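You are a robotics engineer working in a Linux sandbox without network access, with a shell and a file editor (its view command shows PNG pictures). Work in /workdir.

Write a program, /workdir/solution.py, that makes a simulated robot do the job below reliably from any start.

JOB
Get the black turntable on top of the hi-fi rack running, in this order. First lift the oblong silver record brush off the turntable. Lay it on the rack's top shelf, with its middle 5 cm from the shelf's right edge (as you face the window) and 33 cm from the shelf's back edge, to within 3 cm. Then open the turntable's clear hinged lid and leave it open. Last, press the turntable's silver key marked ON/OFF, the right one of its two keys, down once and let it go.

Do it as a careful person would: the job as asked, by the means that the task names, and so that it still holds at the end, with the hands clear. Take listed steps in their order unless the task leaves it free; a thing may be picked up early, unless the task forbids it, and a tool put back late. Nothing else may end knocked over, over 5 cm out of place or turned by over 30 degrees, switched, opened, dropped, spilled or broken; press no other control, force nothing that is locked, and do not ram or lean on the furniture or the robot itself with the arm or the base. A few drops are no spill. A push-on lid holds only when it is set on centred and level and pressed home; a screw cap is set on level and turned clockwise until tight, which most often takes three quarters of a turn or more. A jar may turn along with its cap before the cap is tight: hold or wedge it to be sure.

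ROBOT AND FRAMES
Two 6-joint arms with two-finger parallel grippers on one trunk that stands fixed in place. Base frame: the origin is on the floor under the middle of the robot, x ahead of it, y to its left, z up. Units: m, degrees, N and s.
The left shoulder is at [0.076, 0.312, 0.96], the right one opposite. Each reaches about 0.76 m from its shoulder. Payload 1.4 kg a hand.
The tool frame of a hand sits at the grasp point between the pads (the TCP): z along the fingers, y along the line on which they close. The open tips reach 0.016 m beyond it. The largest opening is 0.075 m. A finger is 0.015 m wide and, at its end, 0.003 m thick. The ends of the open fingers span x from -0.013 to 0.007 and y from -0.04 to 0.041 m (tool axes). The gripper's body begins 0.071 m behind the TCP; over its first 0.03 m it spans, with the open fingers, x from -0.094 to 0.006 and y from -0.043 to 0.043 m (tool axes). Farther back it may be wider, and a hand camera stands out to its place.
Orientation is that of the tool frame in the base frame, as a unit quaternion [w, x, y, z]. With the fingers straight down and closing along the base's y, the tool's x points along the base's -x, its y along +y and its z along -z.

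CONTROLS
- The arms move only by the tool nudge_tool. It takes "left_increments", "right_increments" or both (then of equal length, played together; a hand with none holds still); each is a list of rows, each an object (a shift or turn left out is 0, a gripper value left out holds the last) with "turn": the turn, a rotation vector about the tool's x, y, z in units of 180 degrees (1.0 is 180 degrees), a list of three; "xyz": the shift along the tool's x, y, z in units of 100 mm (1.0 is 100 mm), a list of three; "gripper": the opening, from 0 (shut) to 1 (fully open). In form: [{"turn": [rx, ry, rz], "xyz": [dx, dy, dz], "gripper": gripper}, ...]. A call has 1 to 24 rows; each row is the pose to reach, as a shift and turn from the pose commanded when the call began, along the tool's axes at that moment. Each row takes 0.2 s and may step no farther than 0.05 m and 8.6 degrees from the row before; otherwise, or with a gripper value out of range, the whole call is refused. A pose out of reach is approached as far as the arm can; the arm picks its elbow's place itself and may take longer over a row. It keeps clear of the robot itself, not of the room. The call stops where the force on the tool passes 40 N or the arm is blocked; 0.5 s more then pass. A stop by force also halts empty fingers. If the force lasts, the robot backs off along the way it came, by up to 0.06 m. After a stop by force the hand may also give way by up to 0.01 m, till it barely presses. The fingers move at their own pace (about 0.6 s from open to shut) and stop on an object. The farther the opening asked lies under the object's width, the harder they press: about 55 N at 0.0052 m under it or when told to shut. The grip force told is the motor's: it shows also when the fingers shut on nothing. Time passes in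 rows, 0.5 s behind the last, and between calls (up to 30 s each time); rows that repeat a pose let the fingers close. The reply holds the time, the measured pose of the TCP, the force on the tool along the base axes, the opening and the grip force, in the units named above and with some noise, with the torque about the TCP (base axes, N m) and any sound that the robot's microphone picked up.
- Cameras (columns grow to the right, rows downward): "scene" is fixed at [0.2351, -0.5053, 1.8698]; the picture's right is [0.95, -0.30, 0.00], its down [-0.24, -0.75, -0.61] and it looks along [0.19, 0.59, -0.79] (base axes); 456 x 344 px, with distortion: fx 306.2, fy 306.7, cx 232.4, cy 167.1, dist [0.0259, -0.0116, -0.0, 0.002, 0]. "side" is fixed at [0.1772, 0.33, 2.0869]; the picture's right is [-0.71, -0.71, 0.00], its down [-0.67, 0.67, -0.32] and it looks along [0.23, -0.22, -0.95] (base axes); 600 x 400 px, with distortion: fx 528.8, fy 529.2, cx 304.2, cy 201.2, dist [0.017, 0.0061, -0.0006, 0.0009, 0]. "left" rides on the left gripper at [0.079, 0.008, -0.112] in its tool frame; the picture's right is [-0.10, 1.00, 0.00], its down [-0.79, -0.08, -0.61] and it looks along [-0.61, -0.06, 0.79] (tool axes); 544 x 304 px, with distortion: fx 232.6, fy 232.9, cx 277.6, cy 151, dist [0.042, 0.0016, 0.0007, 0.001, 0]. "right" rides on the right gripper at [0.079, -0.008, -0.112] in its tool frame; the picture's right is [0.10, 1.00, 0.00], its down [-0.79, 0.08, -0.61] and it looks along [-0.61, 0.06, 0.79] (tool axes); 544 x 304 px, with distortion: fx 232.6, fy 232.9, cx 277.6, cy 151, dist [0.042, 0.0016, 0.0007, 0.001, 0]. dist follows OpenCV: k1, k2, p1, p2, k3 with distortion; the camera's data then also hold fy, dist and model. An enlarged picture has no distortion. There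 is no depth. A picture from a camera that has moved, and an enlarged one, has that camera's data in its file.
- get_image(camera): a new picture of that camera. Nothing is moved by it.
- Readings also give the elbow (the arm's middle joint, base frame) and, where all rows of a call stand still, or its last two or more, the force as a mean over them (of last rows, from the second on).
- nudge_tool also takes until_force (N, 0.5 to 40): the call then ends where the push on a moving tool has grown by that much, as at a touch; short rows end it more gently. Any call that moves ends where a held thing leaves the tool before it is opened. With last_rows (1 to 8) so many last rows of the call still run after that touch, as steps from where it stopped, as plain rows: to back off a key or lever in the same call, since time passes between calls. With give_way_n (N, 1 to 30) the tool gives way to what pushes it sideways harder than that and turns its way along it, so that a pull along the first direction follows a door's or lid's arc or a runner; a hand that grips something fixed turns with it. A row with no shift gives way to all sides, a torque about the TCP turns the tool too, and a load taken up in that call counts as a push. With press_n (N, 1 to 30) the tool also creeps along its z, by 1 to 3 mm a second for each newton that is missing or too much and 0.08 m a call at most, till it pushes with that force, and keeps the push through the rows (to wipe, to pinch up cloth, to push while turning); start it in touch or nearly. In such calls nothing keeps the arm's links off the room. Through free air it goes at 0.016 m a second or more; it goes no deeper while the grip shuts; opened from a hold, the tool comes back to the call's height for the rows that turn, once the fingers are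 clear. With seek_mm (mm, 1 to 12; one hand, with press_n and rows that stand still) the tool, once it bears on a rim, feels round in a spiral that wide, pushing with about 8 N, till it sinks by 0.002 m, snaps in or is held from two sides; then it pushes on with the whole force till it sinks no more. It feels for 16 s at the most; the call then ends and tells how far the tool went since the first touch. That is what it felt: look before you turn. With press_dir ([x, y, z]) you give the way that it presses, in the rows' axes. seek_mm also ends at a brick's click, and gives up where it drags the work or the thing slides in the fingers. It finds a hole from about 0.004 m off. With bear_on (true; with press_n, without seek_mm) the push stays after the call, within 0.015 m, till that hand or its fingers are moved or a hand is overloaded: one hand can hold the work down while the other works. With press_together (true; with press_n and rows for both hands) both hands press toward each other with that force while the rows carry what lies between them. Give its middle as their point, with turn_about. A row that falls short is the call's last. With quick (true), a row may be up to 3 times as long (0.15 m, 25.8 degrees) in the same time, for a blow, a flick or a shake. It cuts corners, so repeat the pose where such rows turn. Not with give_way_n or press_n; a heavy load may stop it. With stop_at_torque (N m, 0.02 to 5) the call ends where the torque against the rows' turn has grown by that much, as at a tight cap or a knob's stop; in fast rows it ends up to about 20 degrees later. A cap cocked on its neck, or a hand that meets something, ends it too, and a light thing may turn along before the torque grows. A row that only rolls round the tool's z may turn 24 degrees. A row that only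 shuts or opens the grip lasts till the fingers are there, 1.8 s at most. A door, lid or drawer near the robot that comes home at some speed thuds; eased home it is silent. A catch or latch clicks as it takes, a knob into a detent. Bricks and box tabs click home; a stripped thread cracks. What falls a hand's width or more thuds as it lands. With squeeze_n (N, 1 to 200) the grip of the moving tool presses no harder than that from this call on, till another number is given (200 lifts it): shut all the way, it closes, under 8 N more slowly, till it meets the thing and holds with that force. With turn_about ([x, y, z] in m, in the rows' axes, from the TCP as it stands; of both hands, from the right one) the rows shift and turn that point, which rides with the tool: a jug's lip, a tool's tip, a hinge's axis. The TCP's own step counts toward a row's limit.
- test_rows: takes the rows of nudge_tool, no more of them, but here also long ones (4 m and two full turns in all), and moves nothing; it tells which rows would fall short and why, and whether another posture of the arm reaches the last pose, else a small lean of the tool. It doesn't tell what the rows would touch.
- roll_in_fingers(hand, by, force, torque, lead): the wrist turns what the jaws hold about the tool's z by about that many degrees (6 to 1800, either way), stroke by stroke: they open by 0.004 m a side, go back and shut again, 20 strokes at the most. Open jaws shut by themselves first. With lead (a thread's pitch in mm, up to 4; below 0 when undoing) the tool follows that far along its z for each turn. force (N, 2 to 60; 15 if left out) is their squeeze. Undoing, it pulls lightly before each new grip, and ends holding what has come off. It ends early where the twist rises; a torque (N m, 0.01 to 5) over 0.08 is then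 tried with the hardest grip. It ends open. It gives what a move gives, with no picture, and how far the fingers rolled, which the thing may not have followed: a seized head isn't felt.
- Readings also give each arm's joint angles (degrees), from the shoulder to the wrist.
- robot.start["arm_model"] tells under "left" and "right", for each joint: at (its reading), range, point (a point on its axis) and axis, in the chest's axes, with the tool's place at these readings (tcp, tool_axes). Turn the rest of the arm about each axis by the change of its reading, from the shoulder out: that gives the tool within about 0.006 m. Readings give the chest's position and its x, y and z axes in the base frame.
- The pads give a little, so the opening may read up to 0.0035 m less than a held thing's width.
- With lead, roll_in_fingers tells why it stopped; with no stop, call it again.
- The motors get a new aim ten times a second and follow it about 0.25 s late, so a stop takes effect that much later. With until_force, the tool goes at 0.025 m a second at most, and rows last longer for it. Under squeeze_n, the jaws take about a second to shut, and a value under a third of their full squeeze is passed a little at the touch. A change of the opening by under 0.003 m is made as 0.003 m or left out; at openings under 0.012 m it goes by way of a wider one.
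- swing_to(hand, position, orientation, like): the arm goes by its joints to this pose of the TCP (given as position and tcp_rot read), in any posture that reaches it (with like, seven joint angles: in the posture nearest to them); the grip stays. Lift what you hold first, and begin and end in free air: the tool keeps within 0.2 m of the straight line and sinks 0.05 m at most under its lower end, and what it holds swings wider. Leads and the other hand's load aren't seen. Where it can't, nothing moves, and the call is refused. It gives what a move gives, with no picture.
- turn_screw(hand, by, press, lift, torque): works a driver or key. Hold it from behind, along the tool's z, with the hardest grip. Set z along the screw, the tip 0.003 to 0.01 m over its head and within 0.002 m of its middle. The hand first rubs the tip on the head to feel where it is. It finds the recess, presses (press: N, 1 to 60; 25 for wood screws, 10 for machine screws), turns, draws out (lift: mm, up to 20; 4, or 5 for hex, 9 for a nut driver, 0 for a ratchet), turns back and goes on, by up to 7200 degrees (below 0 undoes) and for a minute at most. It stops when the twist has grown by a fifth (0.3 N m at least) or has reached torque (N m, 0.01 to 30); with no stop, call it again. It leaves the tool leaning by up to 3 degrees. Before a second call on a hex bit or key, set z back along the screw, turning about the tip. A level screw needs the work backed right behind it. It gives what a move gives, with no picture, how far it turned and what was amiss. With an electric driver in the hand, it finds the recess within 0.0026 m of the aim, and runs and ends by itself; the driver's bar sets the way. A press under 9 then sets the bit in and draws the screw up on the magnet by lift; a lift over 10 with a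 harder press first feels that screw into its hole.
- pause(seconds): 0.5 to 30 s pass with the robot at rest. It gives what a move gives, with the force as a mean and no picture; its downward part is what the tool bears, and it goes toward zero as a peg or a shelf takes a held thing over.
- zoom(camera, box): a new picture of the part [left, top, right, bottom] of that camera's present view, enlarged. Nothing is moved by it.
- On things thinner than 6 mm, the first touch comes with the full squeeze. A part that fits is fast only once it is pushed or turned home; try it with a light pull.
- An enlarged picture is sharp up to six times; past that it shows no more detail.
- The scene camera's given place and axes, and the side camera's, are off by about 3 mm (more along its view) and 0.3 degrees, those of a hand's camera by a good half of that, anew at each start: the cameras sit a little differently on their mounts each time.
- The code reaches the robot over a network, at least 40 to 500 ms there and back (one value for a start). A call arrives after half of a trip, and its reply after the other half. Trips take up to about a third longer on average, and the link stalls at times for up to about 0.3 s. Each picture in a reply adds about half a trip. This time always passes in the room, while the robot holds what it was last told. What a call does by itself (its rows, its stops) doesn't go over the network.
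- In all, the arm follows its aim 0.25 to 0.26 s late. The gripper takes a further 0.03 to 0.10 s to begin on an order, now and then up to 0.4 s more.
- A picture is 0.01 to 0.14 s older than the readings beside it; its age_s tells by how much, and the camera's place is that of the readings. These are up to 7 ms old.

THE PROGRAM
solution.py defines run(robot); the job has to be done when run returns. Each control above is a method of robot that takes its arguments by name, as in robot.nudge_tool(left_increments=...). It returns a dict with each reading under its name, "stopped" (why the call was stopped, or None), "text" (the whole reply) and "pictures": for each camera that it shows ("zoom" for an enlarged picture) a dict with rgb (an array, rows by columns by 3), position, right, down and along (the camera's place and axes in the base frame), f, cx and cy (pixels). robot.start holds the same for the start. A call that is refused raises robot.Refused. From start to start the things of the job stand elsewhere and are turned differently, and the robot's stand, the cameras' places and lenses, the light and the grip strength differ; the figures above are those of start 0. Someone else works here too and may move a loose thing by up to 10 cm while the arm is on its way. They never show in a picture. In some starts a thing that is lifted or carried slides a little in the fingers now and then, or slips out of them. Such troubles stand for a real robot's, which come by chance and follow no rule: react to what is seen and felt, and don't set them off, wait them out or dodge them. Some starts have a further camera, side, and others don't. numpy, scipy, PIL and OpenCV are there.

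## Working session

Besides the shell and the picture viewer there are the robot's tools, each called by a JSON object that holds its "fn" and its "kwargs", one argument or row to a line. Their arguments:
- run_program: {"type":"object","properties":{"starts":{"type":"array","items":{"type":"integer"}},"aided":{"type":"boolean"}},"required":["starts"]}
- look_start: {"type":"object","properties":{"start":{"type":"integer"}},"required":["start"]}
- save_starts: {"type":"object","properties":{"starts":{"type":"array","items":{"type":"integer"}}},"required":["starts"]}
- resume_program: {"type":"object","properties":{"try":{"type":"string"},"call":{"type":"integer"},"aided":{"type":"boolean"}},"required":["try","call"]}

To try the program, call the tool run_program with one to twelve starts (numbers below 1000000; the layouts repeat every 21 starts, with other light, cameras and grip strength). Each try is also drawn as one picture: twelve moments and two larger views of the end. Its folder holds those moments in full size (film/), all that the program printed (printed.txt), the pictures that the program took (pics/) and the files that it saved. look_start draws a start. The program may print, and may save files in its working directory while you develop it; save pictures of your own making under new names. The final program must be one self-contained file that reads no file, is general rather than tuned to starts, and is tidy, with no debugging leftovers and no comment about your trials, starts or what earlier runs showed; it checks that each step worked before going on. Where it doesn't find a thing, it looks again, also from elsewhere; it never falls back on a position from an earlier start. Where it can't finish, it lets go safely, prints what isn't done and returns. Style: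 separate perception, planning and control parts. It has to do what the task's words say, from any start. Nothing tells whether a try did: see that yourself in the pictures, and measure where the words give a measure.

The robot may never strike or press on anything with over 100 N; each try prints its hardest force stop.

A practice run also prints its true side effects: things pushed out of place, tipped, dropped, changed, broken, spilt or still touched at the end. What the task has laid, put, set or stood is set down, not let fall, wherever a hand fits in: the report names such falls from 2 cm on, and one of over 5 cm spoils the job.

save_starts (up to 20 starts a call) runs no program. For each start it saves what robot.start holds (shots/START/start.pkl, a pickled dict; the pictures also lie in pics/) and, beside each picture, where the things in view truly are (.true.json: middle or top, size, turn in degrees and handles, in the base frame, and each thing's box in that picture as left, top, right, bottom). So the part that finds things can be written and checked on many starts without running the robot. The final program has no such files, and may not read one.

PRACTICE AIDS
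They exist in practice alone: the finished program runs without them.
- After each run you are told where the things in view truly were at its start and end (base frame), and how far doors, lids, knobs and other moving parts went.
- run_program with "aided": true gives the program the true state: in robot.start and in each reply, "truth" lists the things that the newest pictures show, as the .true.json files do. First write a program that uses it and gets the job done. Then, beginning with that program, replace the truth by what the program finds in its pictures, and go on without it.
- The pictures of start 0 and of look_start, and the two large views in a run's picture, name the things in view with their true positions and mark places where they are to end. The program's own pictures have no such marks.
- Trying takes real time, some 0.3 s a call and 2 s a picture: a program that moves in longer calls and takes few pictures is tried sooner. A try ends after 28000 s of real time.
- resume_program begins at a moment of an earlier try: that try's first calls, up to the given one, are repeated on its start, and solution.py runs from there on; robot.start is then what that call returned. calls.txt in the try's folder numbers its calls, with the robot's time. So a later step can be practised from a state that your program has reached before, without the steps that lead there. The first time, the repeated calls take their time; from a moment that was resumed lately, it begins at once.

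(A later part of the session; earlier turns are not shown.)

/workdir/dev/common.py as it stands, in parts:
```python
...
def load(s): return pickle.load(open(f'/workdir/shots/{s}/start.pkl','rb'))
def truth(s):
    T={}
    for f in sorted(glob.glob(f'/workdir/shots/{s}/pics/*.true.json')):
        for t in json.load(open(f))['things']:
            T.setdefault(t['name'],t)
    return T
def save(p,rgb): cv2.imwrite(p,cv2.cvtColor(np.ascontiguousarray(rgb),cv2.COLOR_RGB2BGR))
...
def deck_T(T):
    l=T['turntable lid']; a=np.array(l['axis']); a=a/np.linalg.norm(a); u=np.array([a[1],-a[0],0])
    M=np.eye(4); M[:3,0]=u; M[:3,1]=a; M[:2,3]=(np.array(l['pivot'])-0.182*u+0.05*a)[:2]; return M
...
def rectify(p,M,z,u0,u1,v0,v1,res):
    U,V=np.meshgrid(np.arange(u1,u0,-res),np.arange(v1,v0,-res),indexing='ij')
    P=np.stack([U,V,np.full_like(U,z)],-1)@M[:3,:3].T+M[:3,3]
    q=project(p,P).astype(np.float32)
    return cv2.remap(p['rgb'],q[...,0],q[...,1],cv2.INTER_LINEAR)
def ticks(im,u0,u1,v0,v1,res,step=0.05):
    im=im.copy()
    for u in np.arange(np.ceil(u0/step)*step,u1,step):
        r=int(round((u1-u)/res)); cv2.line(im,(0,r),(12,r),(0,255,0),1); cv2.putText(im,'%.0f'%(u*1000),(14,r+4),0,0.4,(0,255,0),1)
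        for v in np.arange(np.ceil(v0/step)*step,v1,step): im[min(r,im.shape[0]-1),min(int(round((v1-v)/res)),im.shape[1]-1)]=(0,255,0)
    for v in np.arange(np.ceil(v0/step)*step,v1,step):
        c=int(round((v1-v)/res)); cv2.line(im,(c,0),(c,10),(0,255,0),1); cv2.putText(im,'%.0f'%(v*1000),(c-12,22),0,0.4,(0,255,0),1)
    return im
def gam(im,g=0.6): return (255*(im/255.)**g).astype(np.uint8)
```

View /workdir/v/show.png

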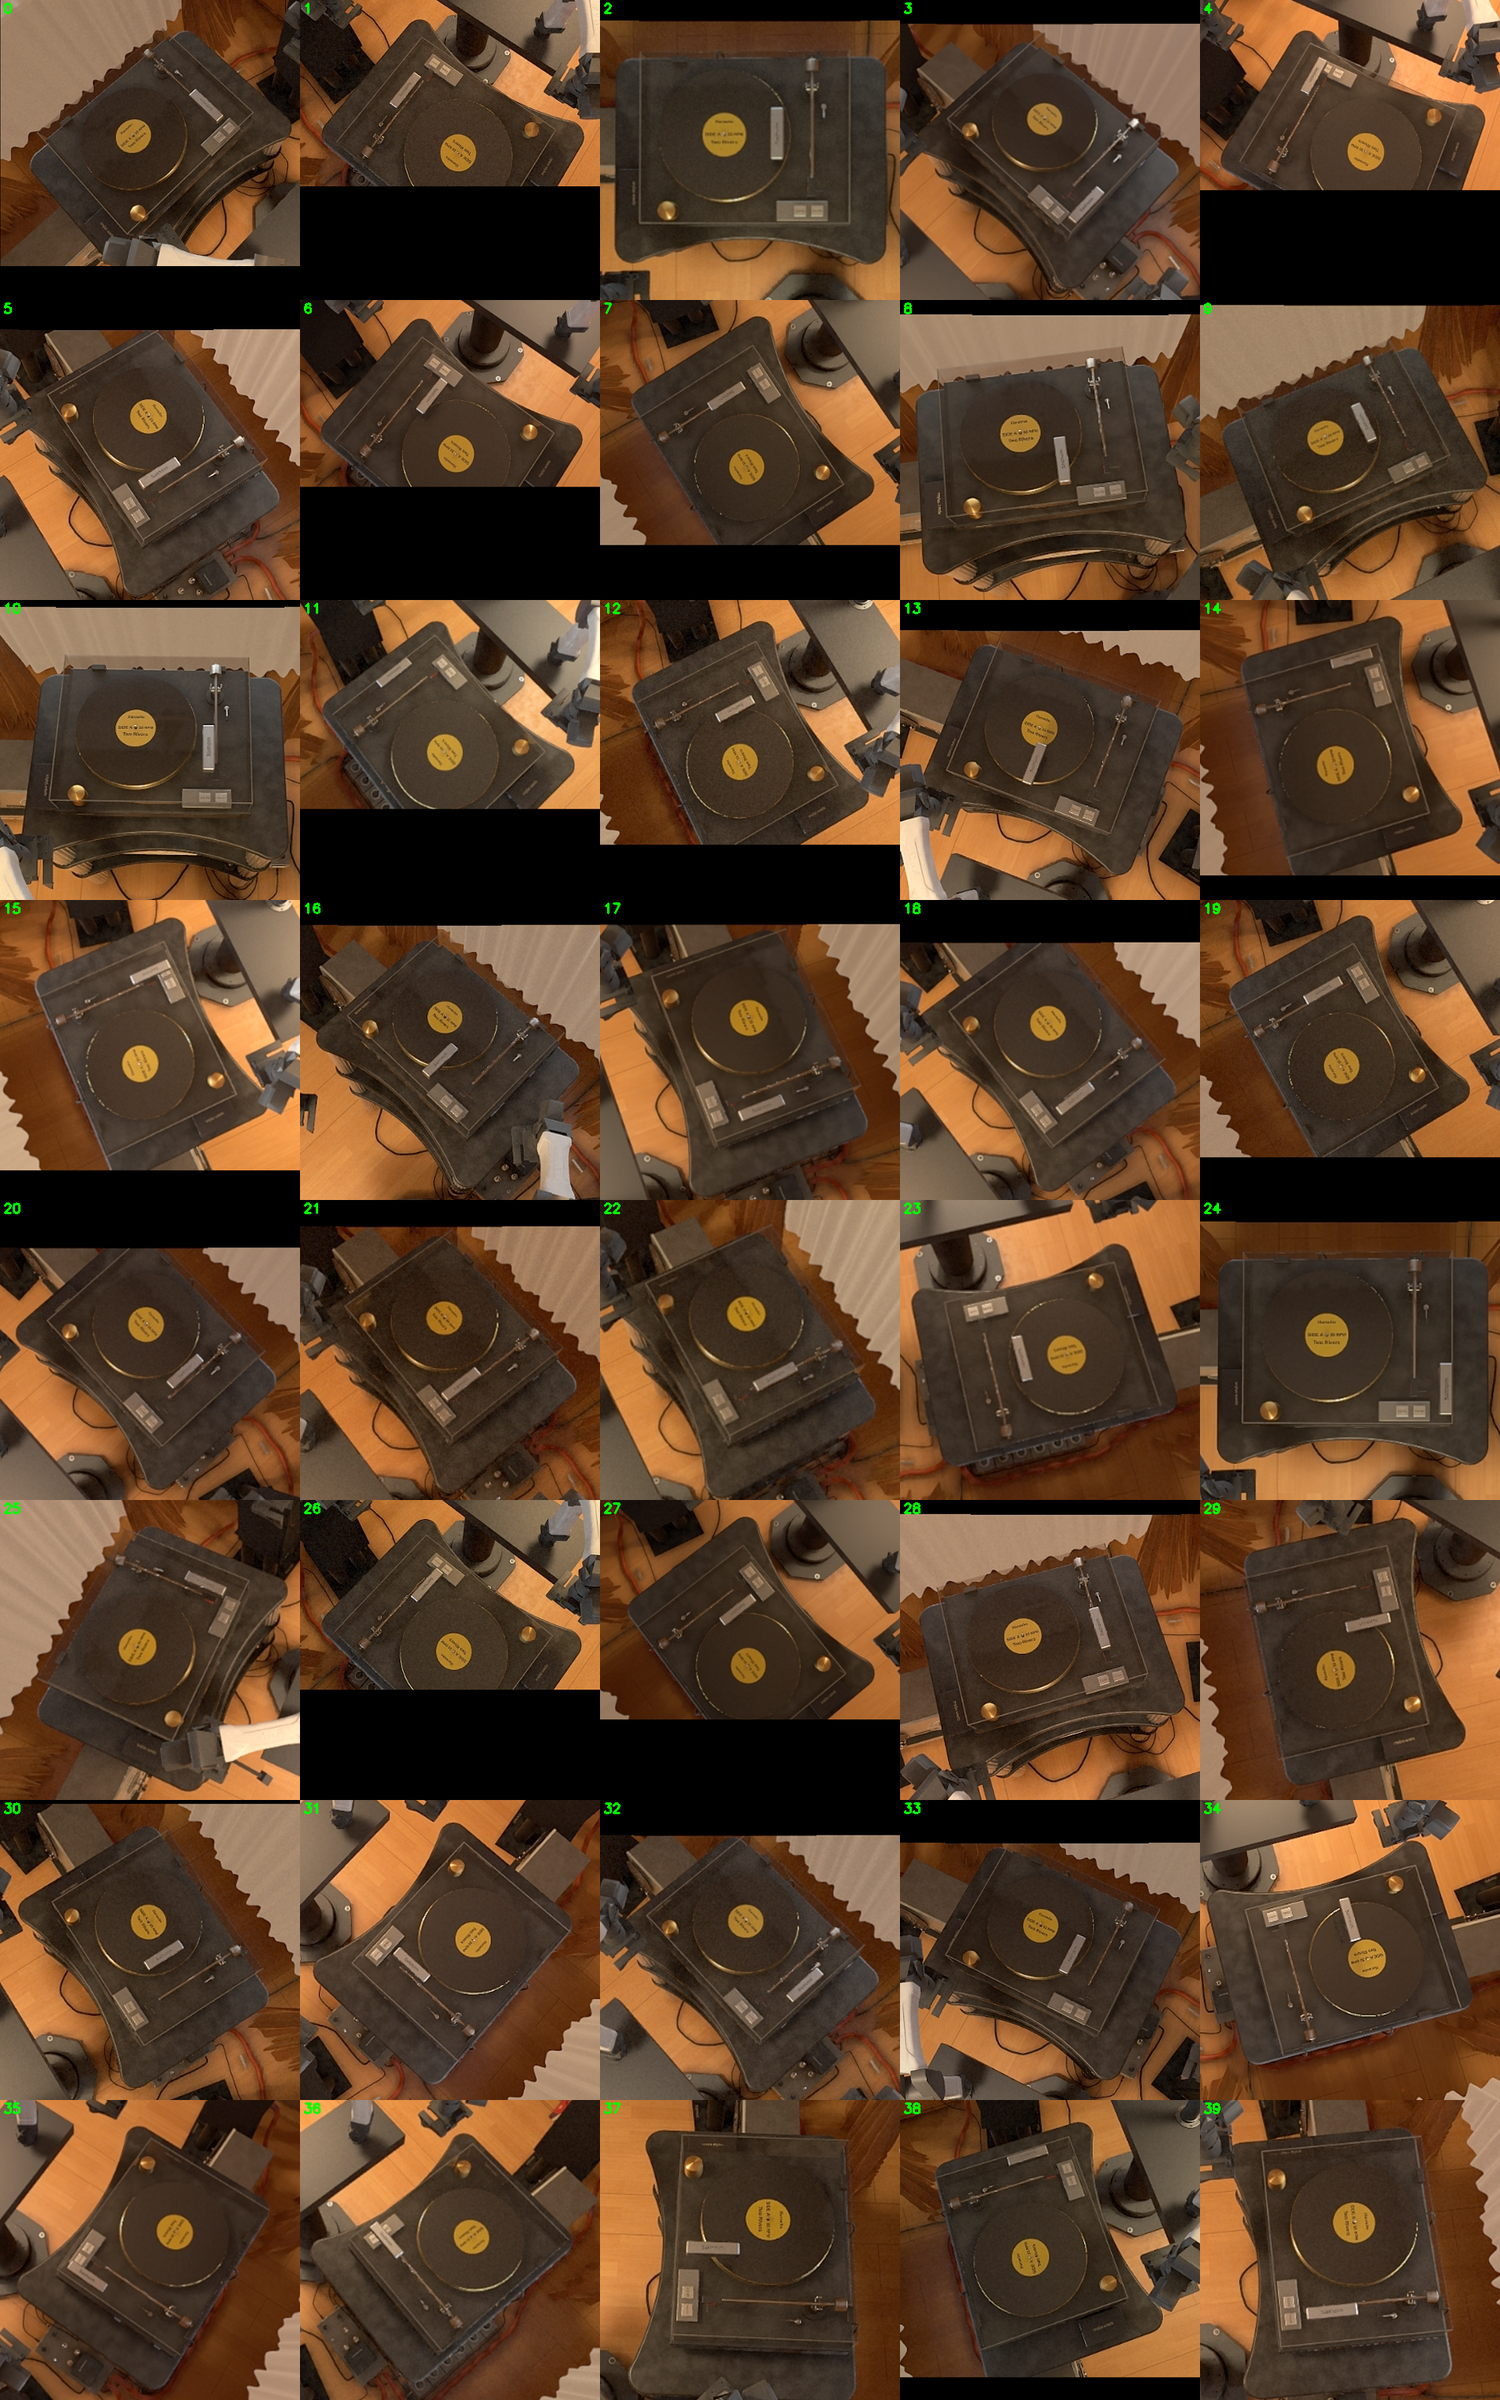

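```bash
cd /workdir/dev; python - <<'EOF'
from common import *
def avg(z,u0,u1,v0,v1,res):
    ims=[]
    for s in range(40):
        S=load(s); M=deck_T(truth(s))
        for c in('side',):
            im=rectify(S['pictures'][c],M,z,u0,u1,v0,v1,res).astype(np.float32); im[im.sum(2)==0]=np.nan; ims.append(im)
    return ticks(gam(np.nan_to_num(np.nanmedian(ims,0)),0.6),u0,u1,v0,v1,res)
save('/workdir/v/show.png',avg(0.886,-0.35,0.26,-0.44,0.34,0.0006))
EOF
```

```text
bash:  2225 Killed                     python - <<'EOF'
from common import *
def avg(z,u0,u1,v0,v1,res):
    ims=[]
    for s in range(40):
        S=load(s); M=deck_T(truth(s))
        for c in('side',):
            im=rectify(S['pictures'][c],M,z,u0,u1,v0,v1,res).astype(np.float32); im[im.sum(2)==0]=np.nan; ims.append(im)
    return ticks(gam(np.nan_to_num(np.nanmedian(ims,0)),0.6),u0,u1,v0,v1,res)
save('/workdir/v/show.png',avg(0.886,-0.35,0.26,-0.44,0.34,0.0006))
EOF
```

View /workdir/v/show.png

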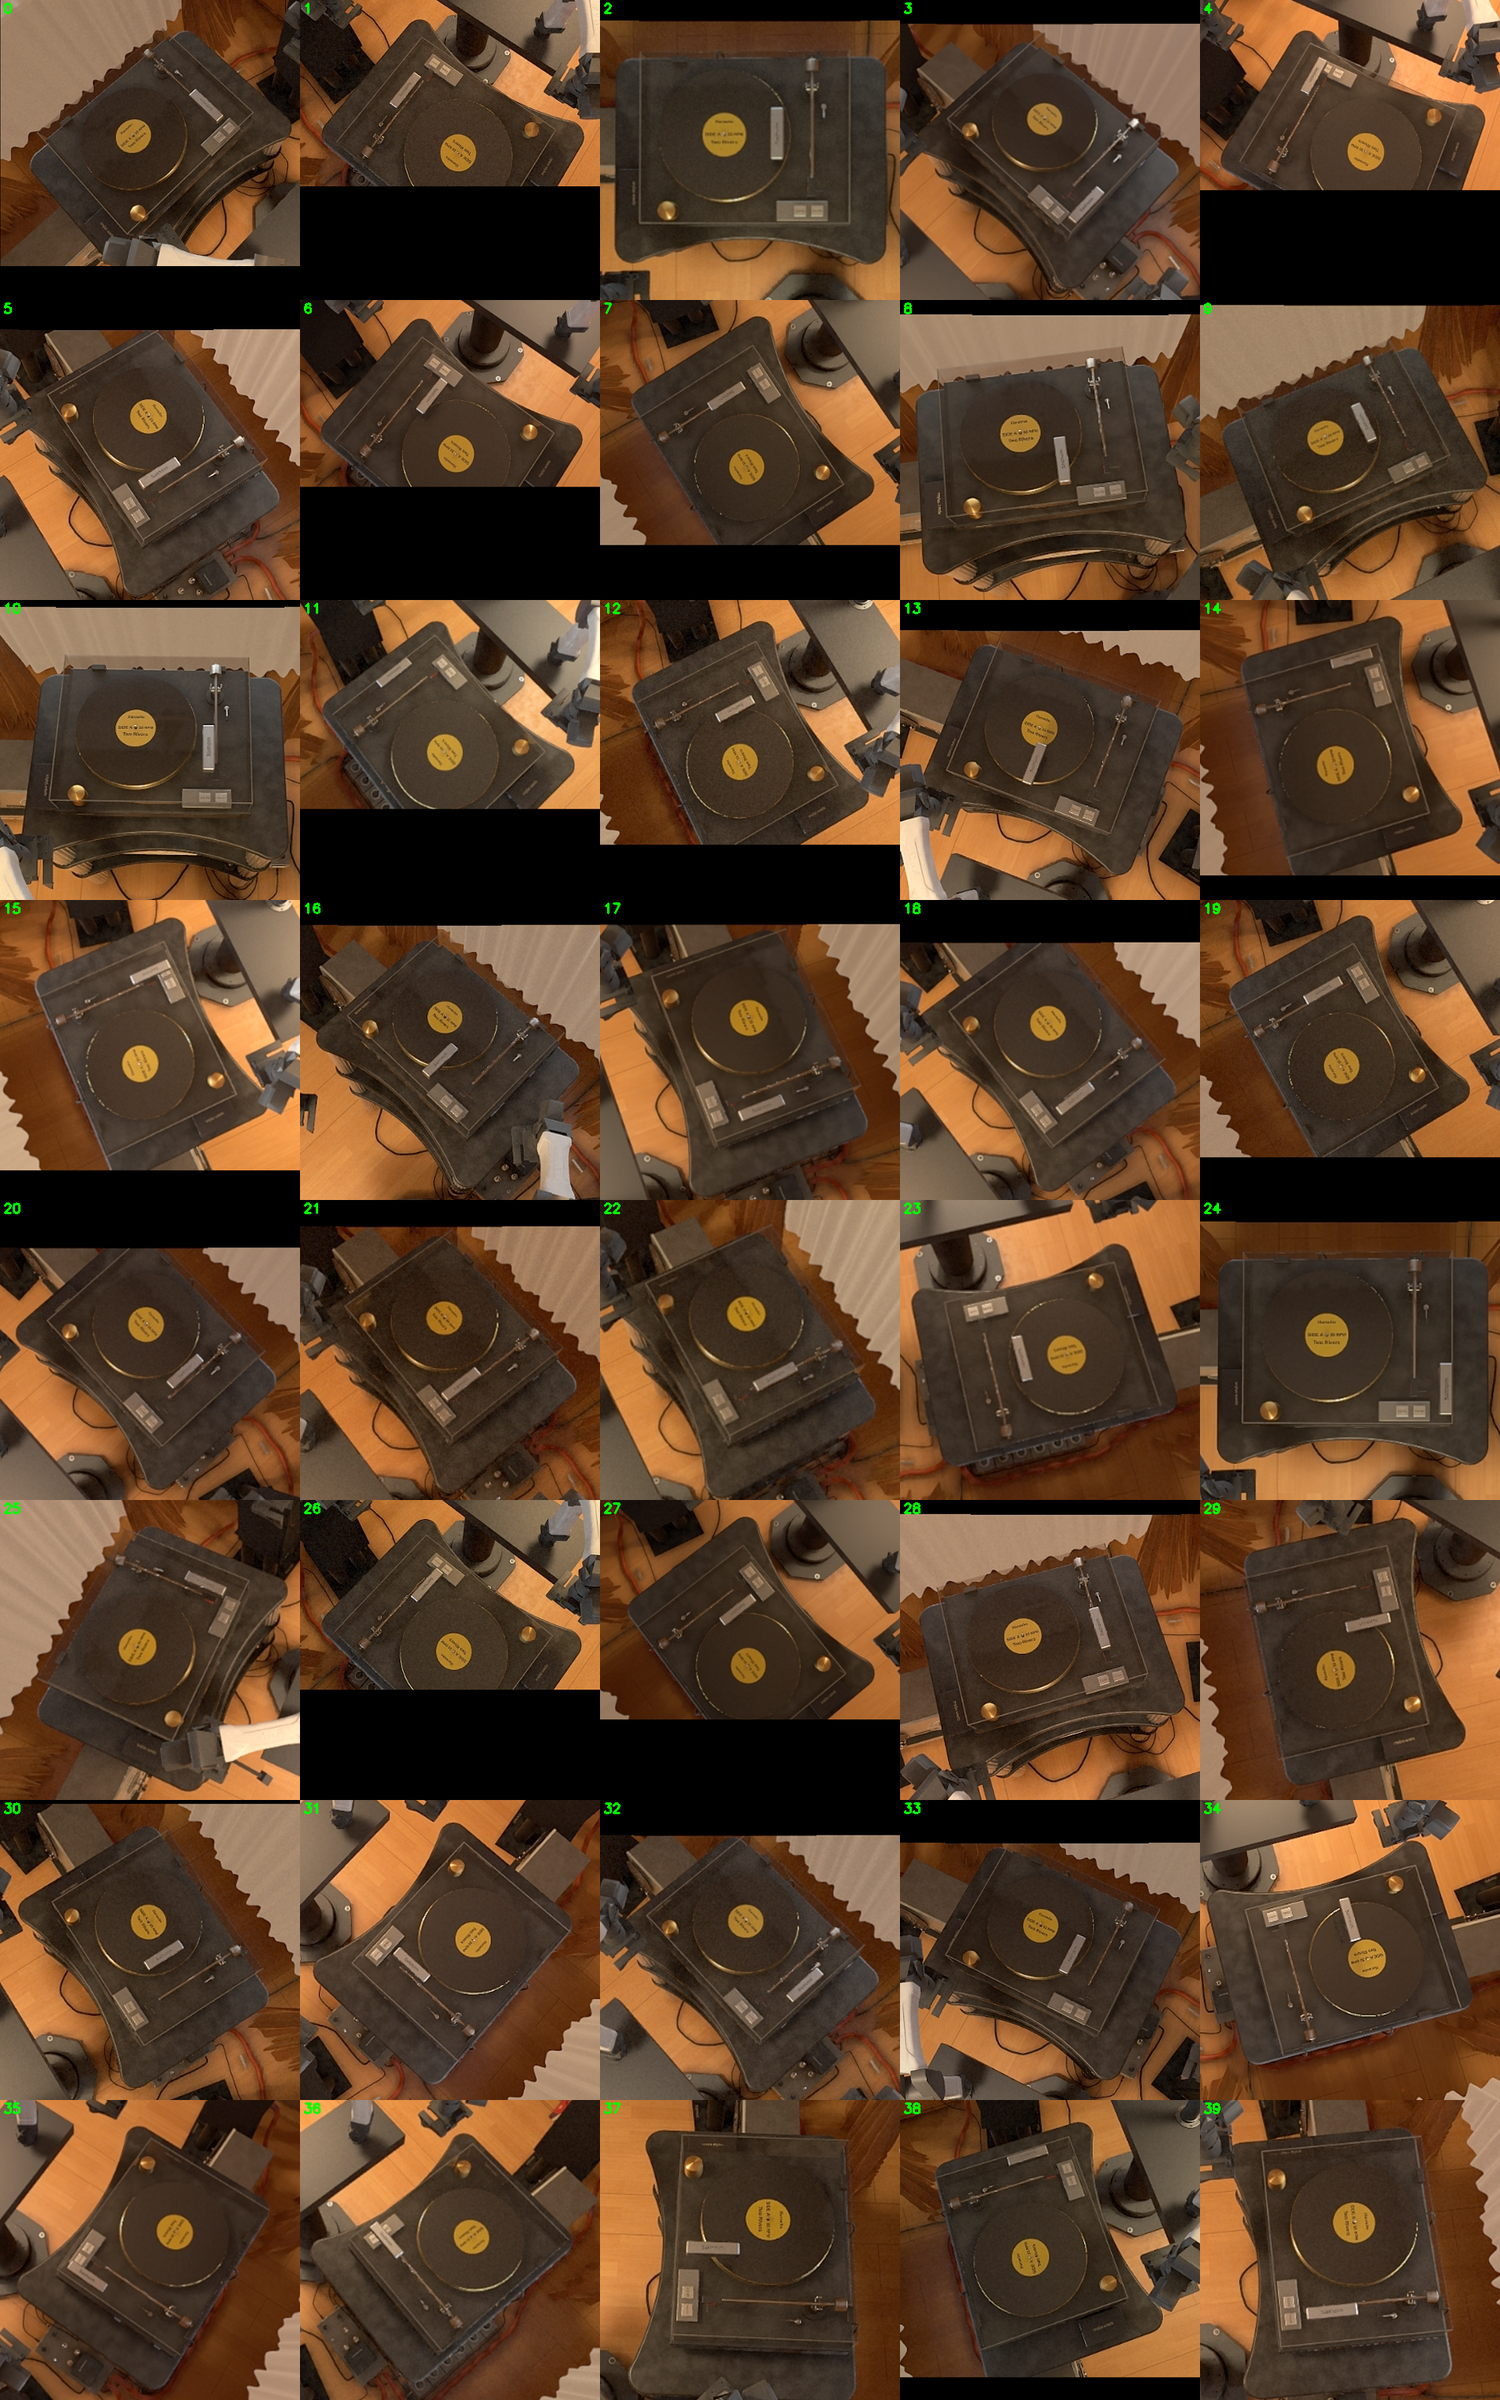

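```bash
cd /workdir/dev; python - <<'EOF'
from common import *
def avg(z,u0,u1,v0,v1,res):
    tot=0;n=0
    for s in range(40):
        S=load(s); M=deck_T(truth(s))
        im=rectify(S['pictures']['side'],M,z,u0,u1,v0,v1,res).astype(np.float32); tot=tot+im; n=n+(im.sum(2,keepdims=True)>0)
    return ticks(gam(tot/np.maximum(n,1),0.6),u0,u1,v0,v1,res)
save('/workdir/v/avg.png',avg(0.886,-0.35,0.26,-0.44,0.34,0.0007))
EOF
```

```text
(no output)
```

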